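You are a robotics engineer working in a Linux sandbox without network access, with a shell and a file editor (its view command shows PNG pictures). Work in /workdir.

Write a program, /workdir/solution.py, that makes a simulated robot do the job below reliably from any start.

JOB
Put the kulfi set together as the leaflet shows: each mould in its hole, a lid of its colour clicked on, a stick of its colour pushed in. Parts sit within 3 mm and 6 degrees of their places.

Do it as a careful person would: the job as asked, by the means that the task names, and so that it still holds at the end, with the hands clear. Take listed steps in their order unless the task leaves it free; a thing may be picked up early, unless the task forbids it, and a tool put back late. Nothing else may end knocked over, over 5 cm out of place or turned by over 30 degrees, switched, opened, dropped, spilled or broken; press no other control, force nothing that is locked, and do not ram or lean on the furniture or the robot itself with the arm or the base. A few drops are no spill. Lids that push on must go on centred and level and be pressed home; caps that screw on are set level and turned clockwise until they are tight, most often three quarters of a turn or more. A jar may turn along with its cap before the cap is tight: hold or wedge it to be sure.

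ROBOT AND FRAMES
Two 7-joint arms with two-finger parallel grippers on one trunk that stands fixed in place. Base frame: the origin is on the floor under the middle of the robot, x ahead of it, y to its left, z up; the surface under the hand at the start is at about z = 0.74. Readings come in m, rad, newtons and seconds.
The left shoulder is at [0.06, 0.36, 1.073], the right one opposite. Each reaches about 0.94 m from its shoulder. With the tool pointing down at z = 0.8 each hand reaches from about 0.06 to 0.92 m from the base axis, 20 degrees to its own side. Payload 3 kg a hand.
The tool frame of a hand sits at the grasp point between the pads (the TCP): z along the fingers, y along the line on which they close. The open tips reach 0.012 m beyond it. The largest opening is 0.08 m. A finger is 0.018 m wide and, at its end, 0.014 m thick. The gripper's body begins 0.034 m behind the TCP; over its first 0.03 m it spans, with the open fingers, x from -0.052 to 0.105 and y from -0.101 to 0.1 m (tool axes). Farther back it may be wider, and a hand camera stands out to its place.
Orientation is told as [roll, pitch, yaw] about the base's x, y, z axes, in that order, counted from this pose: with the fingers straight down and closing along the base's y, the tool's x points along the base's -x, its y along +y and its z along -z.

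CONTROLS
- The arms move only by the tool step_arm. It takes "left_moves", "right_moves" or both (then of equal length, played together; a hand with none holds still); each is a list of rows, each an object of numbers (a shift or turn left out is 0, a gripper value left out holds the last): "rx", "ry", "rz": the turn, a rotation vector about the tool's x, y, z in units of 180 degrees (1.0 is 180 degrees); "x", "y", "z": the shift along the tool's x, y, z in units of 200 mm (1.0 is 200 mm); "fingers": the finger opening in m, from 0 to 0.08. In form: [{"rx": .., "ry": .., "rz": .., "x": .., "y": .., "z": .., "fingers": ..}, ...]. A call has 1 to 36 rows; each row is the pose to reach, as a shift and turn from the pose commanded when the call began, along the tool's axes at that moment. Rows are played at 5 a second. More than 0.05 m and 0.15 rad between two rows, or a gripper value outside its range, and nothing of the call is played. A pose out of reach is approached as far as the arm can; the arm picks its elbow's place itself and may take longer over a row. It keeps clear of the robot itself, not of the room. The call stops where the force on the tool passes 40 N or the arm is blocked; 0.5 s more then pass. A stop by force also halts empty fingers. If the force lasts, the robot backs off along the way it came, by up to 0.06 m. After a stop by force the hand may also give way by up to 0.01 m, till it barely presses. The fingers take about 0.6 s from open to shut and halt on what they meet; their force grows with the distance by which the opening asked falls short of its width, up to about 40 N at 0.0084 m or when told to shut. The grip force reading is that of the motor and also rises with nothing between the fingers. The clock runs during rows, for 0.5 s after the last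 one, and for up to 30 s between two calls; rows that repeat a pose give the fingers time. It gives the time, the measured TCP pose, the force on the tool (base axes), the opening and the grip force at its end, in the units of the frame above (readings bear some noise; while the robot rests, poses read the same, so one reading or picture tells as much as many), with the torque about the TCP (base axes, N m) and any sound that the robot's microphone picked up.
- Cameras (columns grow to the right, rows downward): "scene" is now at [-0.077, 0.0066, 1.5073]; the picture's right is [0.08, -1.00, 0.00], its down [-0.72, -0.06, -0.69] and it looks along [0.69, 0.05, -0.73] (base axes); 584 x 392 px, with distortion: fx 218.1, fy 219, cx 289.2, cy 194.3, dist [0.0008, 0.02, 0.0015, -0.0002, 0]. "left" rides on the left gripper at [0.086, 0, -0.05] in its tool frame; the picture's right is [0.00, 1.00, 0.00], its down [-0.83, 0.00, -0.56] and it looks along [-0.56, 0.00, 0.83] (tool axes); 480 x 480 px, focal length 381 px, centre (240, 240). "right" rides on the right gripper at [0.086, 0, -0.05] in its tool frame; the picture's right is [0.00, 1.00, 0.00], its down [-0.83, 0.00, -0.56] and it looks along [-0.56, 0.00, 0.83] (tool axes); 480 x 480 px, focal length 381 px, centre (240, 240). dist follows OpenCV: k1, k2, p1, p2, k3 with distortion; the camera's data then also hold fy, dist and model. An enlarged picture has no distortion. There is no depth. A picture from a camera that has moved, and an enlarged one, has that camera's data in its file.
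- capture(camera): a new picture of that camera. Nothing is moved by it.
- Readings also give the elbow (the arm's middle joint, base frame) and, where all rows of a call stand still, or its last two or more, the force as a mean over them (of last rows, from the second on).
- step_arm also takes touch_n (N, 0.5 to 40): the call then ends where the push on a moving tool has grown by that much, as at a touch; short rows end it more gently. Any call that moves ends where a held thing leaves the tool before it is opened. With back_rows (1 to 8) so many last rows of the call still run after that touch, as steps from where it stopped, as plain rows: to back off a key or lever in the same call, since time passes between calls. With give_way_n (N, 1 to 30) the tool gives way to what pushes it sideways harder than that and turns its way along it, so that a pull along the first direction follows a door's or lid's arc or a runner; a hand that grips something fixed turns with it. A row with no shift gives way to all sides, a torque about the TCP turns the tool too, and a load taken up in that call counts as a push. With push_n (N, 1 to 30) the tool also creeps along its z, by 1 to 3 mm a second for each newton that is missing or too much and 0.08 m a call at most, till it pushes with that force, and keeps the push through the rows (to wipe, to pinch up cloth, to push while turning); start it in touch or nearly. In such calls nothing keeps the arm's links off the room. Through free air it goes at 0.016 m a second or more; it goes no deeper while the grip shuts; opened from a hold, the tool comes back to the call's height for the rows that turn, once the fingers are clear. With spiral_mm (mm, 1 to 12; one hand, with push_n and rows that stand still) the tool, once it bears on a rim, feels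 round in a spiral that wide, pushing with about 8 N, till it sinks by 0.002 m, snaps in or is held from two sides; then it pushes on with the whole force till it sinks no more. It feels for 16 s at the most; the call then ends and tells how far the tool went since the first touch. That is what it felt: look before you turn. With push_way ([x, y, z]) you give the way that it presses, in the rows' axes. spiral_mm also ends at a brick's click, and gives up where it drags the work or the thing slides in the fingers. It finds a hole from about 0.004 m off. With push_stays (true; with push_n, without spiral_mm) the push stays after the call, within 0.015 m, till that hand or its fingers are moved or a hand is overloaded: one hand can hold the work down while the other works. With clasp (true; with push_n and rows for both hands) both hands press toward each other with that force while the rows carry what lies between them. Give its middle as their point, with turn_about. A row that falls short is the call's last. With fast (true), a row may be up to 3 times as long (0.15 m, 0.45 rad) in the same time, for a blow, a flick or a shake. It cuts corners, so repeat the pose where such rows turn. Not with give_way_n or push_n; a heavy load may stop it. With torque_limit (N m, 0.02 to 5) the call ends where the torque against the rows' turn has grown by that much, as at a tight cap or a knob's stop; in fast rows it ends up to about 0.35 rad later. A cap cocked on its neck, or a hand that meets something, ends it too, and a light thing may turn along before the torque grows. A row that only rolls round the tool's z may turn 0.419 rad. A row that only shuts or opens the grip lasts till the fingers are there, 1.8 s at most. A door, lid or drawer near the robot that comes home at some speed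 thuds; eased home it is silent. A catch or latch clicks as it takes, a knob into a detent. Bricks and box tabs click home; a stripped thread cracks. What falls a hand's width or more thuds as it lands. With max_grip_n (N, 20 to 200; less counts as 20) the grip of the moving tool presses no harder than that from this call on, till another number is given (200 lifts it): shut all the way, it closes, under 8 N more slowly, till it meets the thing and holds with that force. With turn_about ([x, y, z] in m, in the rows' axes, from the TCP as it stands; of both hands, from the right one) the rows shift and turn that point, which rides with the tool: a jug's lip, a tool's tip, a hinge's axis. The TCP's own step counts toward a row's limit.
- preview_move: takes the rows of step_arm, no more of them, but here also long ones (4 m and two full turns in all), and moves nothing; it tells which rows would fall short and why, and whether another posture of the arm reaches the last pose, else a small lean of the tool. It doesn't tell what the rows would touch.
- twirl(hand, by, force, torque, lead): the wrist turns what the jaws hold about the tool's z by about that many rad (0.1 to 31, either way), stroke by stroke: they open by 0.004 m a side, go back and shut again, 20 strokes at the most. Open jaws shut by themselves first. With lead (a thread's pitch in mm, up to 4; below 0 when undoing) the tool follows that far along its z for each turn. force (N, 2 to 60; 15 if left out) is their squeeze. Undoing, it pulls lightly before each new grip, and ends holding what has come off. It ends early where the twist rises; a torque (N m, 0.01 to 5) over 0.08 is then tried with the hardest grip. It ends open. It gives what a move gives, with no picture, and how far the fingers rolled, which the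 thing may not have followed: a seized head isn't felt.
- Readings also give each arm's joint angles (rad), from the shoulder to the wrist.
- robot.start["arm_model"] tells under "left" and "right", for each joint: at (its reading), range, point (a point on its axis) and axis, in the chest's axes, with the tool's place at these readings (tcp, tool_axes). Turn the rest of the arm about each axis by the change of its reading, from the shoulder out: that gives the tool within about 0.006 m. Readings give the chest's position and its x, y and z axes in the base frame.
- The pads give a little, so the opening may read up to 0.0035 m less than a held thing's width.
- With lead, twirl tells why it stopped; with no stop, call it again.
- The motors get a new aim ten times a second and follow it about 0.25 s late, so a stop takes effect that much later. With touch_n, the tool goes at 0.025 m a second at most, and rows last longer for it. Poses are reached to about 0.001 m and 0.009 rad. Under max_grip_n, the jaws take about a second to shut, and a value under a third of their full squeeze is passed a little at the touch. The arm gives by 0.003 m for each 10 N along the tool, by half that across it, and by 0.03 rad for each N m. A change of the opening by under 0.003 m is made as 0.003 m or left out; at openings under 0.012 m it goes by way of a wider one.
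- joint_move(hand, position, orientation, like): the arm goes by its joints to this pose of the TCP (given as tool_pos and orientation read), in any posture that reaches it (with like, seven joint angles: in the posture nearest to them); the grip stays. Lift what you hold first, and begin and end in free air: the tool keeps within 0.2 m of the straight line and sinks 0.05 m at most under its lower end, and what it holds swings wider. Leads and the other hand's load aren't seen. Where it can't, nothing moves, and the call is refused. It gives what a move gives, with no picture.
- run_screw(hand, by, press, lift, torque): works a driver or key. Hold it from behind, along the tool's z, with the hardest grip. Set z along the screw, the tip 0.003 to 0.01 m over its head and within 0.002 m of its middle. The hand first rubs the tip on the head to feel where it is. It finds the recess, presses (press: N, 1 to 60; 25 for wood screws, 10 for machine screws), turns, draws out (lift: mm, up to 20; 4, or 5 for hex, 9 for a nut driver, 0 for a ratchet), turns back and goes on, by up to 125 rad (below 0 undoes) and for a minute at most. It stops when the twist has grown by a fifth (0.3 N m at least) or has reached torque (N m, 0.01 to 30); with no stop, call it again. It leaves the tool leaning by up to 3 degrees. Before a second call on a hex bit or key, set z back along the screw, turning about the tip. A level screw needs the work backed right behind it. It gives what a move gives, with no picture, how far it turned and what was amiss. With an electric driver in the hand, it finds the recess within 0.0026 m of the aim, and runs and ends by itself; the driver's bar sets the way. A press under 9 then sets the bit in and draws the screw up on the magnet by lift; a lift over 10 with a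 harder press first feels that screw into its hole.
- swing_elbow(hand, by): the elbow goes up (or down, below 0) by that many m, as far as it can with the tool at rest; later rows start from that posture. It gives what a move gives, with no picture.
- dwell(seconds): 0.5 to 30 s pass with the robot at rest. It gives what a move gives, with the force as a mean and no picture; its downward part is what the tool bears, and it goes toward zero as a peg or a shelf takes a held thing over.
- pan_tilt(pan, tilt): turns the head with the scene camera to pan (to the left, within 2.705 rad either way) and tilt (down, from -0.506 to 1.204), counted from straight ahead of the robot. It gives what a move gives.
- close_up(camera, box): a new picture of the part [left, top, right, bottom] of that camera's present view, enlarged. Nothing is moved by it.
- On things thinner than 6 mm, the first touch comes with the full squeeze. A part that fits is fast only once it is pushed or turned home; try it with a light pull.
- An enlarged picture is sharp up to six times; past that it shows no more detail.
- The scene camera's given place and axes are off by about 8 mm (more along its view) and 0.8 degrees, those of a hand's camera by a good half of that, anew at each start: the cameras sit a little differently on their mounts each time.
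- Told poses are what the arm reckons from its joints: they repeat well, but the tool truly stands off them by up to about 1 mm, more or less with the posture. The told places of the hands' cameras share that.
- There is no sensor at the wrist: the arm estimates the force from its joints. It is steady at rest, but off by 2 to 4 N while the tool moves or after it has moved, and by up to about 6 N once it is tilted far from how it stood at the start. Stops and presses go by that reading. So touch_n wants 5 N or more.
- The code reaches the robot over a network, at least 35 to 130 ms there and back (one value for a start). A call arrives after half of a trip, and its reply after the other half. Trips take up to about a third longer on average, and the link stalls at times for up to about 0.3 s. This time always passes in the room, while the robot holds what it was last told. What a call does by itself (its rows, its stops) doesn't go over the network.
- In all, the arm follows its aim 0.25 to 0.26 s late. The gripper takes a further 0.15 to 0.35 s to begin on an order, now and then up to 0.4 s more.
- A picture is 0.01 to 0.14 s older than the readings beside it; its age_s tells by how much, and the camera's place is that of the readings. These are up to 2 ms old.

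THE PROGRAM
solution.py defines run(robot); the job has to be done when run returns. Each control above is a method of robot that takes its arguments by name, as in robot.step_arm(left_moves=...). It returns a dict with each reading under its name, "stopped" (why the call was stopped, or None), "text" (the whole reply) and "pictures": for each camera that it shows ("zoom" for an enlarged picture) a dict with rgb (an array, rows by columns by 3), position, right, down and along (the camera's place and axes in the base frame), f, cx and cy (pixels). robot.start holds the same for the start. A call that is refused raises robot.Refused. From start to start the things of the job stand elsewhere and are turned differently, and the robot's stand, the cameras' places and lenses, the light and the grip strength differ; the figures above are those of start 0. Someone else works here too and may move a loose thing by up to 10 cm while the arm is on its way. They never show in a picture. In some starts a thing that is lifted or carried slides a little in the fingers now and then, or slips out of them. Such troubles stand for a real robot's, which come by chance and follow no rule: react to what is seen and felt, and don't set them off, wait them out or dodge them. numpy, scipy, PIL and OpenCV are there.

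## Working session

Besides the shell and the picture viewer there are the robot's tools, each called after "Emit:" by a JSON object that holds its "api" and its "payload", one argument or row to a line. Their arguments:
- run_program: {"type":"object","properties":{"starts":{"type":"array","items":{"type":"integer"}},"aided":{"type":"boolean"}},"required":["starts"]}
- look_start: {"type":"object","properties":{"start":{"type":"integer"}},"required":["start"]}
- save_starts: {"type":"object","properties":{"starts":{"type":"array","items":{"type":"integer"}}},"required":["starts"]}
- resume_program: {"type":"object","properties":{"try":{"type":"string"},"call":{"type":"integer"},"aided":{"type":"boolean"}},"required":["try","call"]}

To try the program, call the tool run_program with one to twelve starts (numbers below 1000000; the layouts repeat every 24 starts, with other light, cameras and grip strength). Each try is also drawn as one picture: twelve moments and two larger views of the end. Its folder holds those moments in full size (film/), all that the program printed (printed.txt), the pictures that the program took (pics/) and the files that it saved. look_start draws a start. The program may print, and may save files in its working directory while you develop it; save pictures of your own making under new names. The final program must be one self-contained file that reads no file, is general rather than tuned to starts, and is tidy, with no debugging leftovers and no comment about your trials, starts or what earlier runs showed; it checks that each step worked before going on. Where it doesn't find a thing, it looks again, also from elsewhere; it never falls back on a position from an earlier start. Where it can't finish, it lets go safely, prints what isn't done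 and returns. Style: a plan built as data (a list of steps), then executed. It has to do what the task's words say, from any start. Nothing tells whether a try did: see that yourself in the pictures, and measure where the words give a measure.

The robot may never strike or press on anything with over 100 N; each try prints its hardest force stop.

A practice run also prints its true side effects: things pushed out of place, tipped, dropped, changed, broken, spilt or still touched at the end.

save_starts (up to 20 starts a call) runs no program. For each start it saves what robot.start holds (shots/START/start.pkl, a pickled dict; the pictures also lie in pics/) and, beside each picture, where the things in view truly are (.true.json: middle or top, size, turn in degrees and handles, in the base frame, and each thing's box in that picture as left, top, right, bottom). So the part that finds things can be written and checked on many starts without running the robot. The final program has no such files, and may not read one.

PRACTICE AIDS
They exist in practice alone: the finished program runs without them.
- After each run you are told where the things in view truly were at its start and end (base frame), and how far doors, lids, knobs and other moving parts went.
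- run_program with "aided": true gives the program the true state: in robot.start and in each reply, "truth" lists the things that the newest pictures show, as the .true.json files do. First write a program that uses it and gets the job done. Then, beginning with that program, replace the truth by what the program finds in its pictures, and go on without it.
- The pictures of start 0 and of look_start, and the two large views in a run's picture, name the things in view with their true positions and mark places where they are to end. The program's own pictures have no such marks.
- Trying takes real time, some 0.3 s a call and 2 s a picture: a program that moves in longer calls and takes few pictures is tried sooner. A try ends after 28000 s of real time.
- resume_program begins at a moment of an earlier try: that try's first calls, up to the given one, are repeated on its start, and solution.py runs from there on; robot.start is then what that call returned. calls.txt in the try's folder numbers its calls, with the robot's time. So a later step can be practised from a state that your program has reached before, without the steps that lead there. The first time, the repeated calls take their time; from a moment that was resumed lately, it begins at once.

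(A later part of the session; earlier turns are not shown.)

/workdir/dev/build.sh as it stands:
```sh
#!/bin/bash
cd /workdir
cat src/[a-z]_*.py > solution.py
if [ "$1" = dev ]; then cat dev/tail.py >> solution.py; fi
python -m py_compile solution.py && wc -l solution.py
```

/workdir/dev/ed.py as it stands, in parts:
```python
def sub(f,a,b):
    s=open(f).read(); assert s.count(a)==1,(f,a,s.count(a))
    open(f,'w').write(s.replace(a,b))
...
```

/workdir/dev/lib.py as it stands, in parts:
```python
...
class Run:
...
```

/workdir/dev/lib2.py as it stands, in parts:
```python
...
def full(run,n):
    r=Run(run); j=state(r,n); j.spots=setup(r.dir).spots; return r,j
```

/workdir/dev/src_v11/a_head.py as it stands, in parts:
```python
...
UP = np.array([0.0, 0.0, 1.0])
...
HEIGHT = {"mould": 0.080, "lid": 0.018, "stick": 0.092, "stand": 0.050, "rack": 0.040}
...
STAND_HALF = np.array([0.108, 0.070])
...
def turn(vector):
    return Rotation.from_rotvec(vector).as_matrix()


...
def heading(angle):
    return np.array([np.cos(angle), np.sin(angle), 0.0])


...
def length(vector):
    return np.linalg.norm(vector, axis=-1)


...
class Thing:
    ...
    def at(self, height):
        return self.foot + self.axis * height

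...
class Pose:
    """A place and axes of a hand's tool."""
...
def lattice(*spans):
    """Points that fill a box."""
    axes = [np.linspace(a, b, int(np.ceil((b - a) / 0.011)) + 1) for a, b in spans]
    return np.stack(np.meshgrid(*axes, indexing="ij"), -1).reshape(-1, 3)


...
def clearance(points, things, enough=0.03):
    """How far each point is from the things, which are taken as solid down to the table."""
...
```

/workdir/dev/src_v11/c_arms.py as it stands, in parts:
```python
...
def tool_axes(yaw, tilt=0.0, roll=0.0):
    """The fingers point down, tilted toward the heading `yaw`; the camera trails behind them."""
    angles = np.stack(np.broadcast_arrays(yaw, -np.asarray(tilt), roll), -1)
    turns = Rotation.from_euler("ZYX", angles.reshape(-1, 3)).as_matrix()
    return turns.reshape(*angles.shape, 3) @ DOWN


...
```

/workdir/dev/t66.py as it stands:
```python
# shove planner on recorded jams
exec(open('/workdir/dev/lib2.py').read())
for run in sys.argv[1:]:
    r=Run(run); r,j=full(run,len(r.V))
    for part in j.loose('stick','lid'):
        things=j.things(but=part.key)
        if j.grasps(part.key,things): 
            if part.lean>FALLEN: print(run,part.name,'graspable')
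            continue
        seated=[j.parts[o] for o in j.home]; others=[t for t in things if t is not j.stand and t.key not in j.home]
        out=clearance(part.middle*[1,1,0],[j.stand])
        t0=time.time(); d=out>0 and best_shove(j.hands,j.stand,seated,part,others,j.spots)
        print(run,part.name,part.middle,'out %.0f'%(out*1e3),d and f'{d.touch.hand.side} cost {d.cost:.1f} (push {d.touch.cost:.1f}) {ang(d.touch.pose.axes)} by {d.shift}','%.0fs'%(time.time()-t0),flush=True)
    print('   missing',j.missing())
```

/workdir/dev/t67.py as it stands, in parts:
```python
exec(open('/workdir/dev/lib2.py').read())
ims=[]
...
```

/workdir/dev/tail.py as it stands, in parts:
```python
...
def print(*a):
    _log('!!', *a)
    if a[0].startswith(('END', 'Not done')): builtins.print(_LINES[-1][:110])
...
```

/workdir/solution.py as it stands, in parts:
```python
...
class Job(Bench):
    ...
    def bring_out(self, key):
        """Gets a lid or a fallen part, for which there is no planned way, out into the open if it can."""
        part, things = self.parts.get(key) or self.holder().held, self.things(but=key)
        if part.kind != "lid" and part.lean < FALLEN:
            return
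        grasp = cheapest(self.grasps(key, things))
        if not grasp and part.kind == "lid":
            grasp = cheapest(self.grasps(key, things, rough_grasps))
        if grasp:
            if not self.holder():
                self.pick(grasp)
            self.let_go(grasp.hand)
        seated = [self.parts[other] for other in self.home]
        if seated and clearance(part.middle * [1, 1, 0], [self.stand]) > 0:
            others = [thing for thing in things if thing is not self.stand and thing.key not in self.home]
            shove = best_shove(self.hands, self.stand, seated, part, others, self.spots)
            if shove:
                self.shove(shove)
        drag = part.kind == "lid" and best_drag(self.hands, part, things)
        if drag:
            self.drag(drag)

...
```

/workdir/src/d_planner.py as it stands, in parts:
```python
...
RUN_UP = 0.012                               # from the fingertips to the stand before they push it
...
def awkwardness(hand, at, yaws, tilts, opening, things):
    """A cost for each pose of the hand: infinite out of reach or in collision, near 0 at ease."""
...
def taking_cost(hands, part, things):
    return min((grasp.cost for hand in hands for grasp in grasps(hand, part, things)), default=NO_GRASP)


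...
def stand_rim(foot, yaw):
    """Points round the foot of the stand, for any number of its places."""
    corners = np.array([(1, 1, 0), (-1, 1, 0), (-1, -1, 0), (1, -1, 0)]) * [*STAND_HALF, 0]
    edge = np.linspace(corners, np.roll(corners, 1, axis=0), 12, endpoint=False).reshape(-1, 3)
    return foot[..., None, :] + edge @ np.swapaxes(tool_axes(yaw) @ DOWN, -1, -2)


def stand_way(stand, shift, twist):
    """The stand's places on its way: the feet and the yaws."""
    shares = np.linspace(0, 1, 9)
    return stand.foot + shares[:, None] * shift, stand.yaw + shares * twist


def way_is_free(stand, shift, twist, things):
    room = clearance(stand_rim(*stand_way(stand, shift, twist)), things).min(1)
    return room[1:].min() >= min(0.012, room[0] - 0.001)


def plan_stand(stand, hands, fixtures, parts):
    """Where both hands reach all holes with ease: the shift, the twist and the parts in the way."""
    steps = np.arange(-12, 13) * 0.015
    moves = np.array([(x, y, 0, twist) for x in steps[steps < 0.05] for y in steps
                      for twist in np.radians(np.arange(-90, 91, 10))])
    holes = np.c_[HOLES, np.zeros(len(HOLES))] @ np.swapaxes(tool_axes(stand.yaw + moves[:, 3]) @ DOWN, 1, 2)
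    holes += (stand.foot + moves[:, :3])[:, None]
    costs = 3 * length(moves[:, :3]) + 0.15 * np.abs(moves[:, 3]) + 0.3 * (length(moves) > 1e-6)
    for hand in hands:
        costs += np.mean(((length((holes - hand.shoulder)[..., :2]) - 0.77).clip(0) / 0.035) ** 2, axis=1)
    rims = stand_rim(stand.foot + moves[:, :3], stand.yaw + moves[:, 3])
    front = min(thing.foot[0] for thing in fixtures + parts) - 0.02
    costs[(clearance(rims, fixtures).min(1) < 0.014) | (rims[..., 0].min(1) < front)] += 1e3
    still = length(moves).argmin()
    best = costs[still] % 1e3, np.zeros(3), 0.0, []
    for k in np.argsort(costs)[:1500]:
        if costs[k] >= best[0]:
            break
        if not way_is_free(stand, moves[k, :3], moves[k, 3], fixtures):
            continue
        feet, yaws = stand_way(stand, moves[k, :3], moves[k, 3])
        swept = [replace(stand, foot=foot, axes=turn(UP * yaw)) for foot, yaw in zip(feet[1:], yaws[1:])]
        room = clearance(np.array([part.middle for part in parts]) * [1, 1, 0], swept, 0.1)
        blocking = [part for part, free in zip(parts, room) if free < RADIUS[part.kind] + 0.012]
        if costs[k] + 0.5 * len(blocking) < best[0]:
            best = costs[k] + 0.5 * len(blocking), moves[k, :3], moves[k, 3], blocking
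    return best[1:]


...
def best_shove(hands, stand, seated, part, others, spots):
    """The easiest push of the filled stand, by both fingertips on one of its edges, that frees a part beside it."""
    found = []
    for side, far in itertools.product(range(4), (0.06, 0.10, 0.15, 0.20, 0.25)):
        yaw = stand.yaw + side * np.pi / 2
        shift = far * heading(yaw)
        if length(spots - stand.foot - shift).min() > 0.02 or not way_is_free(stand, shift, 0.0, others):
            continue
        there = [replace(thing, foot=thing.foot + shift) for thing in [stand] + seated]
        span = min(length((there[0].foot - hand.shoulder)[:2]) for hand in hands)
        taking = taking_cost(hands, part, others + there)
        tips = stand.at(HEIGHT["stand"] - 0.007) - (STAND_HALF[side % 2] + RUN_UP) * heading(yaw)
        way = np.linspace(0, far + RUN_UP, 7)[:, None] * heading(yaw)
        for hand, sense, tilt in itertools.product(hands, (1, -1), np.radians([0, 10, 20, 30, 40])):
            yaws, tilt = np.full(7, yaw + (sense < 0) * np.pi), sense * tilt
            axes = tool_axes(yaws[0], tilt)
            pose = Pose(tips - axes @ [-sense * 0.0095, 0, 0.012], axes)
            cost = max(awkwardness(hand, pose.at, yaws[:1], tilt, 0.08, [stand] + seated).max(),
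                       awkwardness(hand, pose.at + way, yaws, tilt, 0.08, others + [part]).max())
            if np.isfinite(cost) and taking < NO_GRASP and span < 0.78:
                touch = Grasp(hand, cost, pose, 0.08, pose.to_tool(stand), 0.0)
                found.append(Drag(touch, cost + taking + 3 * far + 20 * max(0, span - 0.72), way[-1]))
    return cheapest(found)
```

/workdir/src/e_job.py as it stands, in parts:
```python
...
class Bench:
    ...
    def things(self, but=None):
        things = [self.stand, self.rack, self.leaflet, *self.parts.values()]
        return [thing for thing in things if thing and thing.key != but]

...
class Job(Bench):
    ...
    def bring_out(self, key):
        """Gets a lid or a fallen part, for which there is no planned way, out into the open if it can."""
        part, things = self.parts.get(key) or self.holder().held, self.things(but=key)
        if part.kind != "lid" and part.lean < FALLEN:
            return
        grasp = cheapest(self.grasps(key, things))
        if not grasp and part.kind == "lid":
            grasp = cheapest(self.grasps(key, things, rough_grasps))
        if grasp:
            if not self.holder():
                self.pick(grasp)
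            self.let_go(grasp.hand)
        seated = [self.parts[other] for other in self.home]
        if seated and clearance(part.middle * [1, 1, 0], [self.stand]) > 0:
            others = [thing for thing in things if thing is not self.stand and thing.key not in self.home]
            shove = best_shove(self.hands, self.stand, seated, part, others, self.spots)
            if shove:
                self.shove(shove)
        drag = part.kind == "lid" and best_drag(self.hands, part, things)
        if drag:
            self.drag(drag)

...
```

```bash
cd /workdir; cat dev/ed.py; cat > /tmp/e1.py <<'EOF'
exec(open('/workdir/dev/ed.py').read())
sub(P,'''def way_is_free(stand, shift, twist, things):
    room = clearance(stand_rim(*stand_way(stand, shift, twist)), things).min(1)
    return room[1:].min() >= min(0.012, room[0] - 0.001)


''','')
sub(P,'''        if not way_is_free(stand, moves[k, :3], moves[k, 3], fixtures):
            continue
        feet, yaws = stand_way(stand, moves[k, :3], moves[k, 3])
''','''        feet, yaws = stand_way(stand, moves[k, :3], moves[k, 3])
        room = clearance(stand_rim(feet, yaws), fixtures).min(1)
        if room[1:].min() < min(0.012, room[0]):
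            continue
''')
sub(P,'''        shift = far * heading(yaw)
        if length(spots - stand.foot - shift).min() > 0.02 or not way_is_free(stand, shift, 0.0, others):
            continue
''','''        shift = far * heading(yaw)
        along, across = STAND_HALF[side % 2], STAND_HALF[1 - side % 2] - 0.003
        swept = stand.foot + lattice((along, along + far + 0.012), (-across, across), (0, 0)) @ turn(UP * yaw).T
        if length(spots - stand.foot - shift).min() > 0.02 or clearance(swept, others + [part]).min() == 0:
            continue
''')
sub(P,'''(STAND_HALF[side % 2] + RUN_UP) * heading(yaw)''','''(along + RUN_UP) * heading(yaw)''')
sub(J,'''"""Gets a lid or a fallen part, for which there is no planned way, out into the open if it can."""''','''"""For a lid or a fallen part with no planned way: gets it into the open, or the stand away from it."""''')
EOF
python /tmp/e1.py; dev/build.sh; diff src/d_planner.py dev/src_v11/d_planner.py | head -40; timeout 500 python dev/t66.py 035_start80 031_start65 050_start168 050_start171 050_start173 050_start175 050_start178 050_start182
```

```text
def sub(f,a,b):
    s=open(f).read(); assert s.count(a)==1,(f,a,s.count(a))
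    open(f,'w').write(s.replace(a,b))
H,V,A,P,J,R=[f'/workdir/src/{n}.py' for n in('a_head','b_vision','c_arms','d_planner','e_job','f_run')]
T='/workdir/dev/tail.py'
2024 solution.py
5d4
< RUN_UP = 0.012                               # from the fingertips to the stand before they push it
93,96d91
< def taking_cost(hands, part, things):
<     return min((grasp.cost for hand in hands for grasp in grasps(hand, part, things)), default=NO_GRASP)
< 
< 
127c122
<     """A touch on a lid or on the stand, and the shift by which it slides that over the table."""
---
>     """A touch on a lid, and the shift by which it slides the lid over the table."""
149c144,145
<                 taking = taking_cost(hands, leaning(lid.key, top + way[-1], 0), things)
---
>                 there = leaning(lid.key, top + way[-1], 0)
>                 taking = min((grasp.cost for hand in hands for grasp in grasps(hand, there, things)), default=NO_GRASP)
209c205,206
<         room = clearance(stand_rim(feet, yaws), fixtures).min(1)
---
>         rims = stand_rim(feet, yaws)
>         room = clearance(rims, fixtures).min(1)
239,265d235
< 
< 
< def best_shove(hands, stand, seated, part, others, spots):
<     """The easiest push of the filled stand, by both fingertips on one of its edges, that frees a part beside it."""
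<     found = []
<     for side, far in itertools.product(range(4), (0.06, 0.10, 0.15, 0.20, 0.25)):
<         yaw = stand.yaw + side * np.pi / 2
<         shift = far * heading(yaw)
<         along, across = STAND_HALF[side % 2], STAND_HALF[1 - side % 2] - 0.003
<         swept = stand.foot + lattice((along, along + far + 0.012), (-across, across), (0, 0)) @ turn(UP * yaw).T
<         if length(spots - stand.foot - shift).min() > 0.02 or clearance(swept, others + [part]).min() == 0:
<             continue
<         there = [replace(thing, foot=thing.foot + shift) for thing in [stand] + seated]
<         span = min(length((there[0].foot - hand.shoulder)[:2]) for hand in hands)
<         taking = taking_cost(hands, part, others + there)
<         tips = stand.at(HEIGHT["stand"] - 0.007) - (along + RUN_UP) * heading(yaw)
<         way = np.linspace(0, far + RUN_UP, 7)[:, None] * heading(yaw)
<         for hand, sense, tilt in itertools.product(hands, (1, -1), np.radians([0, 10, 20, 30, 40])):
035_start80 yellow lid [0.8  0.02 0.76] out 30 right cost 1.1 (push 0.1) yaw 95 tilt 10 by [-0.01  0.16  0.  ] 3s
035_start80 blue lid [0.56 0.03 0.75] out 30 right cost 0.8 (push 0.1) yaw 95 tilt 10 by [-0.01  0.16  0.  ] 2s
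   missing []
031_start65 green lid [ 0.62 -0.02  0.76] out 9 right cost 0.7 (push 0.1) yaw 82 tilt 10 by [0.03 0.21 0.  ] 4s
   missing []
050_start168 green stick [0.72 0.1  0.8 ] out 0 False 0s
050_start168 red stick [0.59 0.2  0.75] out 30 None 3s
   missing []
050_start171 purple stick [ 0.55 -0.04  0.75] out 30 None 4s
   missing [('stick', 'red'), ('stick', 'blue')]
050_start173 yellow stick [0.55 0.05 0.75] out 6 None 5s
050_start173 green stick [ 0.54 -0.02  0.75] out 17 None 5s
050_start173 blue stick [0.71 0.04 0.8 ] out 0 False 0s
   missing [('stick', 'red')]
050_start175 green stick [ 0.56 -0.08  0.75] out 4 None 1s
050_start175 pink stick [0.58 0.03 0.75] out 13 None 1s
050_start175 yellow stick [0.68 0.09 0.77] out 0 False 0s
   missing []
050_start178 yellow stick [0.56 0.06 0.75] out 7 left cost 2.5 (push 0.3) yaw 69 tilt -10 by [-0.03 -0.07  0.  ] 6s
   missing []
050_start182 red stick [0.66 0.03 0.8 ] out 0 False 0s
050_start182 blue stick [0.58 0.11 0.75] out 8 left cost 2.5 (push 0.9) yaw -81 tilt -0 by [ 0.01 -0.07  0.  ] 3s
   missing []
```

```bash
cd /workdir; cat > dev/t68.py <<'EOF'
exec(open('/workdir/dev/lib2.py').read())
run,col=sys.argv[1:3]
r=Run(run); r,j=full(run,len(r.V))
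part=j.parts['stick',col]; things=j.things(but=part.key); stand=j.stand
seated=[j.parts[o] for o in j.home]; others=[t for t in things if t is not j.stand and t.key not in j.home]
print('stand',stand.foot,np.degrees(stand.yaw),'rack',j.rack.foot,np.degrees(j.rack.yaw),'part',part.middle,part.axis)
print('taking without stand',taking_cost(j.hands,part,others))
for side, far in itertools.product(range(4), (0.06, 0.10, 0.15, 0.20, 0.25)):
    yaw = stand.yaw + side * np.pi / 2
    shift = far * heading(yaw)
    along, across = STAND_HALF[side % 2], STAND_HALF[1 - side % 2] - 0.003
    swept = stand.foot + lattice((along, along + far + 0.012), (-across, across), (0, 0)) @ turn(UP * yaw).T
    hit=[t.name for t in others+[part] if clearance(swept,[t]).min()==0]
    there = [replace(thing, foot=thing.foot + shift) for thing in [stand] + seated]
    span = min(length((there[0].foot - hand.shoulder)[:2]) for hand in j.hands)
    best=np.inf,np.inf
    tips = stand.at(HEIGHT["stand"] - 0.007) - (along + RUN_UP) * heading(yaw)
    way = np.linspace(0, far + RUN_UP, 7)[:, None] * heading(yaw)
    for hand, sense, tilt in itertools.product(j.hands, (1, -1), np.radians([0, 10, 20, 30, 40])):
        yaws, tilt = np.full(7, yaw + (sense < 0) * np.pi), sense * tilt
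        axes = tool_axes(yaws[0], tilt)
        pose = Pose(tips - axes @ [-sense * 0.0095, 0, 0.012], axes)
        c=(awkwardness(hand, pose.at, yaws[:1], tilt, 0.08, [stand] + seated).max(),awkwardness(hand, pose.at + way, yaws, tilt, 0.08, others + [part]).max())
        if (max(c),min(c))<(max(best),min(best)): best=c
    print(side,far,'spot %.0f'%(length(j.spots - stand.foot - shift).min()*1e3),hit,'span %.2f'%span,'take %.1f'%taking_cost(j.hands,part,others+there),best)
EOF
timeout 250 python dev/t68.py 050_start168 red; timeout 250 python dev/t68.py 050_start175 green
```

```text
stand [0.67 0.07 0.74] -12.96291258069844 rack [0.5  0.13 0.74] 96.00000000000001 part [0.59 0.2  0.75] [-0.76 -0.65 -0.01]
taking without stand 0.7021321082765447
0 0.06 spot 3 [] span 0.74 take 8.0 (np.float64(0.12384597379747422), np.float64(inf))
0 0.1 spot 8 ['white leaflet'] span 0.78 take 0.7 (np.float64(0.12384597379747422), np.float64(inf))
0 0.15 spot 10 ['white leaflet'] span 0.82 take 0.7 (np.float64(0.12384597379747422), np.float64(inf))
0 0.2 spot 6 ['white leaflet'] span 0.87 take 0.7 (np.float64(0.12384597379747422), np.float64(inf))
0 0.25 spot 9 ['white leaflet'] span 0.92 take 0.7 (np.float64(0.12384597379747422), np.float64(inf))
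1 0.06 spot 10 ['green stick', 'red stick'] span 0.67 take 8.0 (np.float64(0.2845422141616796), np.float64(inf))
1 0.1 spot 10 ['green stick', 'red stick'] span 0.66 take 8.0 (np.float64(0.2845422141616796), np.float64(inf))
1 0.15 spot 5 ['green stick', 'red stick'] span 0.66 take 8.0 (np.float64(0.2845422141616796), np.float64(inf))
1 0.2 spot 10 ['green stick', 'red stick'] span 0.66 take 0.7 (np.float64(0.2845422141616796), np.float64(inf))
1 0.25 spot 6 ['green stick', 'red stick'] span 0.67 take 0.7 (np.float64(0.2845422141616796), np.float64(inf))
2 0.06 spot 6 ['wood rack', 'red stick'] span 0.62 take 8.0 (inf, inf)
2 0.1 spot 9 ['wood rack', 'red stick'] span 0.58 take 8.0 (inf, inf)
2 0.15 spot 5 ['wood rack', 'red stick'] span 0.53 take 8.0 (inf, inf)
2 0.2 spot 13 ['wood rack', 'red stick'] span 0.48 take 8.0 (inf, inf)
2 0.25 spot 61 ['wood rack', 'red stick'] span 0.44 take 1.1 (inf, inf)
3 0.06 spot 12 [] span 0.69 take 1.2 (np.float64(0.29461374838771737), np.float64(inf))
3 0.1 spot 7 [] span 0.68 take 0.7 (np.float64(0.29461374838771737), np.float64(inf))
3 0.15 spot 10 [] span 0.65 take 0.7 (np.float64(0.29461374838771737), np.float64(inf))
3 0.2 spot 5 [] span 0.61 take 0.7 (np.float64(0.29461374838771737), np.float64(inf))
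3 0.25 spot 10 [] span 0.59 take 0.7 (np.float64(0.29461374838771737), np.float64(inf))
stand [0.66 0.01 0.74] -105.56083194593289 rack [0.52 0.   0.74] 78.0 part [ 0.56 -0.08  0.75] [ 0.24 -0.97 -0.  ]
taking without stand 1.2516876480336099
0 0.06 spot 9 ['green stick'] span 0.66 take 8.0 (np.float64(0.1121798735864148), np.float64(0.0713635470558007))
0 0.1 spot 5 ['green stick'] span 0.64 take 8.0 (np.float64(0.1121798735864148), np.float64(0.0713635470558007))
0 0.15 spot 9 ['green stick'] span 0.60 take 8.0 (np.float64(0.1121798735864148), np.float64(0.0713635470558007))
0 0.2 spot 10 ['green stick'] span 0.57 take 8.0 (np.float64(0.1121798735864148), np.float64(0.0713635470558007))
0 0.25 spot 9 ['green stick'] span 0.55 take 8.0 (np.float64(0.1121798735864148), np.float64(0.0713635470558007))
1 0.06 spot 3 [] span 0.75 take 8.0 (np.float64(0.22151091472182954), np.float64(inf))
1 0.1 spot 6 [] span 0.78 take 8.0 (np.float64(0.22151091472182954), np.float64(inf))
1 0.15 spot 11 ['white leaflet'] span 0.81 take 1.3 (np.float64(0.22151091472182954), np.float64(inf))
1 0.2 spot 4 ['white leaflet'] span 0.85 take 1.3 (np.float64(0.22151091472182954), np.float64(inf))
1 0.25 spot 7 ['white leaflet'] span 0.89 take 1.3 (np.float64(0.22151091472182954), np.float64(inf))
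2 0.06 spot 9 ['yellow stick'] span 0.68 take 1.3 (np.float64(0.10194606019449018), np.float64(0.06112973366387779))
2 0.1 spot 14 ['yellow stick'] span 0.67 take 1.3 (np.float64(0.10194606019449018), np.float64(0.06112973366387779))
2 0.15 spot 4 ['yellow stick'] span 0.67 take 1.3 (np.float64(0.10194606019449018), np.float64(0.06112973366387779))
2 0.2 spot 6 ['yellow stick'] span 0.67 take 1.3 (np.float64(0.10194606019449018), np.float64(0.06118545019502431))
2 0.25 spot 11 ['yellow stick'] span 0.67 take 1.3 (np.float64(0.16139235739936392), np.float64(0.07132581534850377))
3 0.06 spot 11 ['wood rack', 'pink stick', 'green stick'] span 0.63 take 1.9 (np.float64(1.5219268212812054), np.float64(0.1887377710462228))
3 0.1 spot 7 ['wood rack', 'pink stick', 'green stick'] span 0.60 take 1.5 (np.float64(1.5219268212812054), np.float64(inf))
3 0.15 spot 7 ['wood rack', 'pink stick', 'green stick'] span 0.55 take 1.3 (np.float64(1.5219268212812054), np.float64(inf))
3 0.2 spot 30 ['wood rack', 'pink stick', 'green stick'] span 0.50 take 1.3 (np.float64(1.5219268212812054), np.float64(inf))
3 0.25 spot 77 ['wood rack', 'pink stick', 'green stick'] span 0.45 take 1.3 (np.float64(1.5219268212812054), np.float64(inf))
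```

```bash
cd /workdir; cat > /tmp/e2.py <<'EOF'
exec(open('/workdir/dev/ed.py').read())
sub(P,'''def best_shove(hands, stand, seated, part, others, spots):
    """The easiest push of the filled stand, by both fingertips on one of its edges, that frees a part beside it."""
    found = []
    for side, far in itertools.product(range(4), (0.06, 0.10, 0.15, 0.20, 0.25)):
''','''def on_stand(thing, stand):
    return thing.kind in HEIGHT and clearance(thing.middle * [1, 1, 0], [stand]) == 0


def best_shove(hands, stand, part, things, spots):
    """The easiest push of the filled stand, by both fingertips on one of its edges, that frees a part beside it."""
    aboard = [thing for thing in things if on_stand(thing, stand)]
    others = [thing for thing in things if not on_stand(thing, stand)]
    found = []
    for side, far in itertools.product(range(4), (0.06, 0.10, 0.15, 0.20, 0.25)):
''')
sub(P,'''        there = [replace(thing, foot=thing.foot + shift) for thing in [stand] + seated]
        span = min(length((there[0].foot - hand.shoulder)[:2]) for hand in hands)
        taking = taking_cost(hands, part, others + there)
''','''        span = min(length((stand.foot + shift - hand.shoulder)[:2]) for hand in hands)
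        taking = taking_cost(hands, part, others + [replace(thing, foot=thing.foot + shift) for thing in aboard])
''')
sub(P,'''0.08, [stand] + seated).max(),''','''0.08, aboard).max(),''')
sub(J,'''        seated = [self.parts[other] for other in self.home]
        if seated and clearance(part.middle * [1, 1, 0], [self.stand]) > 0:
            others = [thing for thing in things if thing is not self.stand and thing.key not in self.home]
            shove = best_shove(self.hands, self.stand, seated, part, others, self.spots)
            if shove:
                self.shove(shove)
''','''        if self.home and not on_stand(part, self.stand):
            shove = best_shove(self.hands, self.stand, part, things, self.spots)
            if shove:
                self.shove(shove)
''')
s=open(J).read().rstrip('\n')+'\n\n\n'; open(J,'w').write(s)
sub('/workdir/dev/t66.py','best_shove(j.hands,j.stand,seated,part,others,j.spots)','best_shove(j.hands,j.stand,part,things,j.spots)')
EOF
python /tmp/e2.py; dev/build.sh; grep -n -B3 "^# -----" solution.py | head -80; awk 'length>120' solution.py; timeout 500 python dev/t66.py 035_start80 031_start65 050_start168 050_start171 050_start173 050_start175 050_start178 050_start182
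```

```text
2029 solution.py
12-import numpy as np
13-from scipy.spatial.transform import Rotation
14-
15:# ---------------------------------------------------------------- the things (m)
--
250-    return least.reshape(points.shape[:-1])
251-
252-
253:# ---------------------------------------------------------------- pictures
--
391-                     cv2.INTER_LINEAR if smooth else cv2.INTER_NEAREST, borderValue=fill)
392-
393-
394:# ---------------------------------------------------------------- fitting outlines
--
631-    return np.maximum(resting(thing), [0, 0, 0.002, 0, 0, 0])
632-
633-
634:# ---------------------------------------------------------------- finding things
--
857-    return cv2.erode(np.uint8(stray), np.ones((width, width)), borderValue=0).any()
858-
859-
860:# ---------------------------------------------------------------- the arms
--
1085-        return Pose(goal.foot - axes @ self.load.foot, axes)
1086-
1087-
1088:# ---------------------------------------------------------------- planning grasps
--
1357-    return cheapest(found)
1358-
1359-
1360:# ---------------------------------------------------------------- looking at the table
--
1608-        return replace(seat, foot=seen.to_base((seat.foot - below.foot) @ below.axes))
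1609-
1610-
1611:# ---------------------------------------------------------------- handling
--
1961-            self.park(hand)
1962-
1963-
1964:# ---------------------------------------------------------------- the plan
035_start80 yellow lid [0.8  0.02 0.76] out 30 right cost 1.1 (push 0.1) yaw 95 tilt 10 by [-0.01  0.16  0.  ] 3s
035_start80 blue lid [0.56 0.03 0.75] out 30 right cost 0.8 (push 0.1) yaw 95 tilt 10 by [-0.01  0.16  0.  ] 3s
   missing []
031_start65 green lid [ 0.62 -0.02  0.76] out 9 right cost 0.7 (push 0.1) yaw 82 tilt 10 by [0.03 0.21 0.  ] 4s
   missing []
050_start168 green stick [0.72 0.1  0.8 ] out 0 False 0s
050_start168 red stick [0.59 0.2  0.75] out 30 None 3s
   missing []
050_start171 purple stick [ 0.55 -0.04  0.75] out 30 None 5s
   missing [('stick', 'red'), ('stick', 'blue')]
050_start173 yellow stick [0.55 0.05 0.75] out 6 None 5s
050_start173 green stick [ 0.54 -0.02  0.75] out 17 None 5s
050_start173 blue stick [0.71 0.04 0.8 ] out 0 False 0s
   missing [('stick', 'red')]
050_start175 green stick [ 0.56 -0.08  0.75] out 4 right cost 1.5 (push 0.1) yaw 74 tilt 10 by [0.02 0.07 0.  ] 3s
050_start175 pink stick [0.58 0.03 0.75] out 13 None 3s
050_start175 yellow stick [0.68 0.09 0.77] out 0 False 0s
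   missing []
050_start178 yellow stick [0.56 0.06 0.75] out 7 left cost 2.5 (push 0.3) yaw 69 tilt -10 by [-0.03 -0.07  0.  ] 6s
   missing []
050_start182 red stick [0.66 0.03 0.8 ] out 0 False 0s
050_start182 blue stick [0.58 0.11 0.75] out 8 left cost 1.7 (push 0.1) yaw -81 tilt 10 by [ 0.01 -0.07  0.  ] 3s
   missing []
```

```bash
cd /workdir; cat src/b_vision.py | head -330
```

```text
# ---------------------------------------------------------------- pictures

CAMERA_AT = np.array([0.0865, 0.0, -0.05])   # in the tool's axes
CAMERA_AXES = np.array([[0, -0.8269, -0.5623], [1, 0, 0], [0, -0.5623, 0.8269]])
GRID = 0.002
SURE = 0.5   # the support that shows a thing to be there


class View:
    """A hand camera's picture; `mount` is that camera's error (shift, turn) in its own axes.

    `scene` lists the things that may hide one another; `load` is what the hand holds.
    """

    def __init__(self, picture, mount, gap, scene=(), load=None):
        self.mount, self.scene = mount, scene
        self.f = picture["f"]
        self.centre = np.array([picture["cx"], picture["cy"]]) - 0.5
        self.told_at = np.array(picture["position"], float)
        told = np.array([picture[k] for k in ("right", "down", "along")], float).T
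        self.told_axes = Rotation.from_matrix(told).as_matrix()
        tool = Rotation.from_matrix(told @ CAMERA_AXES.T).as_matrix()
        self.tool = Pose(self.told_at - tool @ CAMERA_AT, tool)
        self.gap, self.held = gap, load and self.tool.to_base(load)
        self.rgb = self._balanced(picture["rgb"])
        self.labels, self.tints = self._labelled(1.0), self._labelled(0.55)
        self._blind = None, None

    @property
    def at(self):
        return self.told_at + self.told_axes @ self.mount[:3]

    @property
    def axes(self):
        return self.told_axes @ turn(self.mount[3:])

    @property
    def blind(self):
        """Mask of what the fingers hide."""
        mount, mask = self._blind
        if mask is None or np.abs(mount - self.mount).max() > 0.0005:
            self._blind = mount, mask = self.mount.copy(), self._fingers()
        return mask

    @property
    def masked(self):
        """Mask of what the fingers and their load hide."""
        return self.blind | self.covered(*pieces(self.held)) if self.held else self.blind

    def holds(self, key):
        return bool(self.held) and self.held.key == key

    def local(self, points):
        return (points - self.at) @ self.axes

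    def project(self, points):
        local = self.local(points)
        return self.centre + self.f * local[..., :2] / np.maximum(local[..., 2:], 1e-3)

    def on_plane(self, pixels, z):
        rays = np.c_[(np.atleast_2d(pixels) - self.centre) / self.f, np.ones(np.size(pixels) // 2)]
        rays = rays @ self.axes.T
        return self.at + rays * (z - self.at[2]) / rays[:, 2:]

    def from_above(self, image, z, fill):
        """The image laid onto the level plane at z, over the work area (rows x, columns y)."""
        corner = np.array([WORK_AREA[0], WORK_AREA[2], z]) - self.at
        lens = np.array([[self.f, 0, self.centre[0]], [0, self.f, self.centre[1]], [0, 0, 1]])
        warp = lens @ self.axes.T @ np.array([[0, GRID, 0], [GRID, 0, 0], corner]).T
        size = (round((WORK_AREA[3] - WORK_AREA[2]) / GRID), round((WORK_AREA[1] - WORK_AREA[0]) / GRID))
        flat = cv2.warpPerspective(image, warp, size, borderValue=fill,
                                   flags=cv2.INTER_NEAREST | cv2.WARP_INVERSE_MAP)
        depth = warp[2, 0] * np.arange(size[0]) + warp[2, 1] * np.arange(size[1])[:, None] + warp[2, 2]
        flat[depth < 0.02] = fill
        return flat

    def covered(self, *clouds):
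        """Mask of the convex hulls of some clouds of points, as far as they are before the camera."""
        mask = np.zeros(self.labels.shape, np.uint8)
        for cloud in clouds:
            cloud = cloud[self.local(cloud)[:, 2] > 0.01]
            if len(cloud):
                cv2.fillConvexPoly(mask, cv2.convexHull(np.int32(np.round(self.project(cloud)))), 1)
        return mask > 0

    def shows(self, points, key):
        """Which of the points of a thing are in the picture, neither hidden nor in front of their own colour."""
        others = [thing for thing in self.scene if thing.key != key]
        blind = self.blind if self.holds(key) else self.masked
        blind = blind | self.covered(*[piece for thing in others if thing.colour == key[1] for piece in pieces(thing)])
        clear = sample(np.uint8(blind), self.project(points)[:, None], 1)[:, 0] == 0
        clear &= self.local(points)[:, 2] > 0.03
        if clear.any() and others:
            rays = self.at - points[clear]
            steps = np.arange(0.003, 0.2, 0.006)[:, None, None]
            along = points[clear] + unit(rays) * np.minimum(steps, length(rays)[:, None])
            clear[clear] = clearance(along, others, 1e-4).min(0) > 0
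        return clear

    @staticmethod
    def _balanced(rgb):
        rgb = rgb.astype(np.float32)
        some = rgb[::4, ::4].reshape(-1, 3) + 1
        some = some[some.min(1) > 35]
        grey = np.ones(3, np.float32) * 100
        for limit in (0.33, 0.12):
            scaled = some / grey
            dull = 1 - scaled.min(1) / scaled.max(1) < limit
            if dull.sum() > 100:
                level = some[dull].mean(1, keepdims=True)
                grey = np.median(some[dull] / level, axis=0) * np.median(level)
        return (rgb / grey).astype(np.float32)

    def _labelled(self, strictness):
        hue, saturation, value = cv2.split(cv2.cvtColor(cv2.GaussianBlur(self.rgb, (0, 0), 0.7),
                                                        cv2.COLOR_RGB2HSV))
        hues, least = np.array(list(PAINTS.values()), np.float32).T
        off = np.abs((hue[..., None] - hues + 180) % 360 - 180)
        nearest = off.argmin(-1)
        painted = (off.min(-1) < 21) & (np.minimum(saturation / least[nearest], saturation * value / 0.07) > strictness)
        return np.where(painted, nearest + 1, GREY).astype(np.uint8)

    def _fingers(self):
        clouds = []
        for side in (1, -1):
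            for ends in (((0.012, 0.0, 0.015), (-0.007, 0.0, 0.015)),
                         ((-0.007, 0.008, 0.015), (-0.034, 0.016, 0.027))):
                cloud = [[x, side * (self.gap / 2 + y), z] for z, inner, outer in ends
                         for y in (inner, outer) for x in (-0.010, 0.010)]
                clouds.append(self.tool.at + np.array(cloud) @ self.tool.axes.T)
        calibrated = np.any(self.mount)
        margin = 9 if calibrated else 61
        return cv2.dilate(self.covered(*clouds).astype(np.uint8), np.ones((margin, margin))) > 0


def sample(image, pixels, fill=0, smooth=False):
    pixels = np.clip(pixels, -9, 9999).astype(np.float32)
    return cv2.remap(image, pixels[..., 0], pixels[..., 1],
                     cv2.INTER_LINEAR if smooth else cv2.INTER_NEAREST, borderValue=fill)


# ---------------------------------------------------------------- fitting outlines

def silhouette(cloud, view):
    """Points round a convex piece, its outward normals there in the picture, and a test of how far out pixels lie."""
    flat = view.project(cloud)
    start = cv2.convexHull(np.float32(flat), returnPoints=False)[:, 0]
    end = np.roll(start, -1)
    sides = flat[end] - flat[start]
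    lengths = length(sides) + 1e-9
    outward = np.c_[sides[:, 1], -sides[:, 0]] / lengths[:, None]
    ends = np.cumsum(lengths)
    marks = np.arange(0.5, ends[-1], max(2.5, ends[-1] / 160))
    side = np.searchsorted(ends, marks)
    rest = ((ends[side] - marks) / lengths[side])[:, None]
    points = cloud[start[side]] * rest + cloud[end[side]] * (1 - rest)
    return points, outward[side], lambda pixels: (pixels @ outward.T - np.sum(outward * flat[start], 1)).max(1)


def part_outline(part, view):
    """Points on the part's silhouette, and its outward normals there in the picture."""
    points, normals, tests = zip(*[silhouette(cloud, view) for cloud in pieces(part)])
    owners = np.repeat(range(len(points)), list(map(len, points)))
    points, normals = np.vstack(points), np.vstack(normals)
    keep = (points - part.foot) @ part.axis > part.sunk - 1e-6
    for k, outside in enumerate(tests):
        keep &= (owners == k) | (outside(view.project(points)) > 2)
    return points[keep], normals[keep]


def inner_outline(lid, view):
    """The edges inside a lid's silhouette: those of its boss or, seen from below, of its hollow."""
    plate, inner = pieces(lid)
    if (view.at - lid.foot) @ lid.axis < 0:
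        inner = lid.to_base(circle(HOLLOW_RADIUS, 0.0))
    points, normals, _ = silhouette(inner, view)
    inside = silhouette(plate, view)[2](view.project(points)) < -4
    return points[inside], normals[inside]


def mouth_outline(mould, view):
    return silhouette(mould.to_base(circle(MOUTH_RADIUS, HEIGHT["mould"])), view)[:2]


def stand_outline(stand, view):
    """Points on those edges of the stand's top whose walls face away from the camera, with normals."""
    top = HEIGHT["stand"]
    ring = circle(1.0, 0.0, 36)
    points = [np.r_[hole, top] + ring * HOLE_RADIUS for hole in HOLES]
    walls = [-ring] * len(HOLES)
    for k, sign in itertools.product((0, 1), (1, -1)):
        edge = np.full((30, 3), top)
        edge[:, k] = sign * STAND_HALF[k]
        edge[:, 1 - k] = np.linspace(-0.95, 0.95, 30) * STAND_HALF[1 - k]
        points.append(edge)
        walls.append(np.tile(np.eye(3)[k] * sign, (30, 1)))
    points, walls = stand.to_base(np.vstack(points)), np.vstack(walls) @ stand.axes.T
    away = np.sum(walls * unit(points - view.at), axis=1) > -0.03
    points, walls = points[away], walls[away]
    flat = view.project(points)
    along = view.project(points + np.cross(stand.axis, walls) * 1e-3) - flat
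    normals = unit(np.c_[along[:, 1], -along[:, 0]] + 1e-12)
    sides = np.sum(normals * (view.project(points + walls * 1e-3) - flat), axis=1)
    return points, normals * np.where(sides < 0, -1, 1)[:, None]


def find_edges(thing, view, reach):
    """Looks across the thing's outline, up to `reach` (m) to each side, for its true edge.

    Gives the outline's points that show, their normals, how far out (px) the edge lies,
    and whether one was found.
    """
    found = [(np.zeros((0, 3)), np.zeros((0, 2)), np.zeros(0), np.zeros(0, bool))]
    middle = thing.middle
    depth = view.local(middle)[2]
    size = (0.14 if thing.kind == "stand" else 0.05) * view.f / max(depth, 1e-3)
    if depth > 0.055 and np.abs(view.project(middle) - view.centre).max() < view.centre.max() + size:
        outlines = [stand_outline if thing.kind == "stand" else part_outline]
        if thing.kind == "mould" and depth < 0.25 and thing.axis @ unit(view.at - thing.at(0.08)) > 0.2:
            outlines.append(mouth_outline)
        if thing.kind == "lid" and depth < 0.3:
            outlines.append(inner_outline)
        found += [edges_along(outline, thing, view, reach, view.f / depth) for outline in outlines]
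    return [np.concatenate(column) for column in zip(*filter(None, found))]


def edges_along(outline, thing, view, reach, scale):
    points, normals = outline(thing, view)
    if len(points) < 6:
        return None
    paint = LABEL.get(thing.colour, GREY)
    blind = view.blind.astype(np.uint8)
    flat = view.project(points)
    tests = flat[:, None] + normals[:, None] * np.array([-4, 0, 4])[:, None]
    shows = ~sample(blind, tests, 1).any(1) & view.shows(points, thing.key)
    if not view.holds(thing.key):   # another colour may be a part in front of it
        shows &= np.isin(sample(view.labels, tests)[:, 0], (GREY, paint, LABEL["wood"] if paint else GREY))
    if shows.sum() < 6:
        return None
    points, normals, flat = points[shows], normals[shows], flat[shows]

    span = max(3.0, reach * scale)
    pad = max(8, round(0.008 * scale))   # this and the shifts below count half pixels
    steps = np.arange(-2 * np.ceil(span) - pad, 2 * np.ceil(span) + pad + 1) / 2
    line = flat[:, None] + normals[:, None] * steps[:, None]
    aside = normals[:, None, ::-1] * [1, -1]
    colour = sum(sample(view.rgb, line + aside * k, smooth=True) for k in (-1, 0, 1)) / 3
    own = sample(view.labels, line, UNSEEN) == paint
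    tinted = sample(view.tints, line, UNSEEN) == paint
    hidden = sample(blind, line, 1) > 0

    def shifted(values, by):
        return values[:, pad + by:len(steps) - pad + by]

    fall = shifted(colour, -2) - shifted(colour, 2)
    if outline is stand_outline:
        strength = fall.mean(-1)
        right = shifted(own, -6) & (shifted(colour, -6).min(-1) > 0.75)
    elif outline is mouth_outline:
        brightness = cv2.blur(colour.mean(-1), (1, 3))
        inner, outer = shifted(brightness, -2), shifted(brightness, 2)
        strength = (outer - inner) / (inner + outer + 0.3)
        right = shifted(tinted, 2) | shifted(tinted, -3)
    elif outline is inner_outline:
        brightness = cv2.blur(colour.mean(-1), (1, 3))
        inner, outer = shifted(brightness, -3), shifted(brightness, 3)
        strength = np.abs(outer - inner) / (inner + outer + 0.05)
        right = shifted(tinted, -5) | (tinted.mean() > 0.3)
    else:
        chroma = fall - fall.mean(-1, keepdims=True)
        strength = np.linalg.norm(chroma, axis=-1) + 0.5 * np.abs(fall.mean(-1))
        # A mould's glossy wall turns grey toward its outline, so its colour may lie farther in.
        depths = (3, 6, pad // 2, pad) if thing.kind == "mould" else (3, 6)
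        right = np.any([shifted(tinted, -by) for by in depths], axis=0)
        # From close by, a lid's top and the end of a mould may mirror the room altogether.
        if thing.kind != "stick" and scale > 2000 and right.any(1).mean() > 0.3:
            level = (points - thing.foot) @ thing.axis
            right[level > 0.0095 if thing.kind == "lid" else level < 0.02] = True
        right &= ~shifted(own, 4) & ~shifted(own, 7)
    right &= ~shifted(hidden, -4) & ~shifted(hidden, 4) & (strength > 0.035)
    right[:, 1:-1] &= (strength[:, 1:-1] >= strength[:, :-2]) & (strength[:, 1:-1] >= strength[:, 2:])
    right[:, [0, -1]] = False
    steps = steps[pad:-pad]
    score = right * np.sqrt(np.abs(strength)) * np.exp(-0.7 * (steps / span) ** 2)
    rows, best = np.arange(len(points)), np.clip(score.argmax(1), 1, len(steps) - 2)
    before, peak, after = (strength[rows, best + k] for k in (-1, 0, 1))
    between = np.clip(0.25 * (after - before) / np.maximum(2 * peak - before - after, 1e-6), -0.5, 0.5)
    return points, normals, steps[best] + between, score.max(1) > 0


def fit(things, views, slack, reaches=(0.006, 0.003, 0.0015, 0.001), frame=np.eye(3), pivot=None, mounts=False):
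    """Moves copies of the things so that their outlines match the pictures.

    `slack` is how far each may be off: three shifts and three turns along `frame`, or a
    function of the thing that gives these.  They turn about their middles, or about the
    point at the height `pivot` of their axes.  With `mounts`, the cameras' mounts are fitted too.
    """
    things = [replace(thing) for thing in things]
    pivots = [HEIGHT[thing.kind] / 2 if pivot is None else pivot for thing in things]
    cameras = list({id(view.mount): view.mount for view in views}.values()) if mounts else []
    slacks = [slack(thing) if callable(slack) else slack for thing in things]
    slacks += [[0.006] * 3 + [0.012] * 3] * len(cameras)
    stiffness = 1 / np.maximum(np.ravel(slacks), 1e-7) ** 2
    moved = np.r_[np.zeros(6 * len(things)), np.ravel(cameras)]
    for reach in reaches:
        blocks = []
        for (k, thing), view in itertools.product(enumerate(things), views):
            points, normals, offsets, found = find_edges(thing, view, reach)
            if found.sum() < 6:
                continue
            points, normals, local = points[found], normals[found], view.local(points[found])
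            slope = np.c_[normals, -np.sum(normals * local[:, :2], axis=1) / local[:, 2]]
            slope *= view.f / local[:, 2:]
            in_base = slope @ view.axes.T
            arms = points - thing.at(pivots[k])
            rows = np.c_[in_base @ frame, np.cross(arms, in_base) @ frame]
            columns = np.arange(6) + 6 * k
            for c, camera in enumerate(cameras):
                if camera is view.mount:
                    rows = np.c_[rows, -slope, -np.cross(local, slope)]
                    columns = np.r_[columns, np.arange(6) + 6 * (len(things) + c)]
            spread = max(0.6, 0.35 * reach * view.f / local[:, 2].mean())
            blocks.append((rows, columns, offsets[found], spread))
        step = np.zeros(len(moved))
        for softness in (3, 1.5, 1, 1):
            matrix, pull = np.diag(stiffness), -stiffness * moved
            for rows, columns, offsets, spread in blocks:
                misses = (offsets - rows @ step[columns]) / (spread * softness)
                weights = min(1, 40 / len(rows)) / spread ** 2 / (1 + misses ** 2) ** 2
                matrix[np.ix_(columns, columns)] += rows.T @ (rows * weights[:, None])
```

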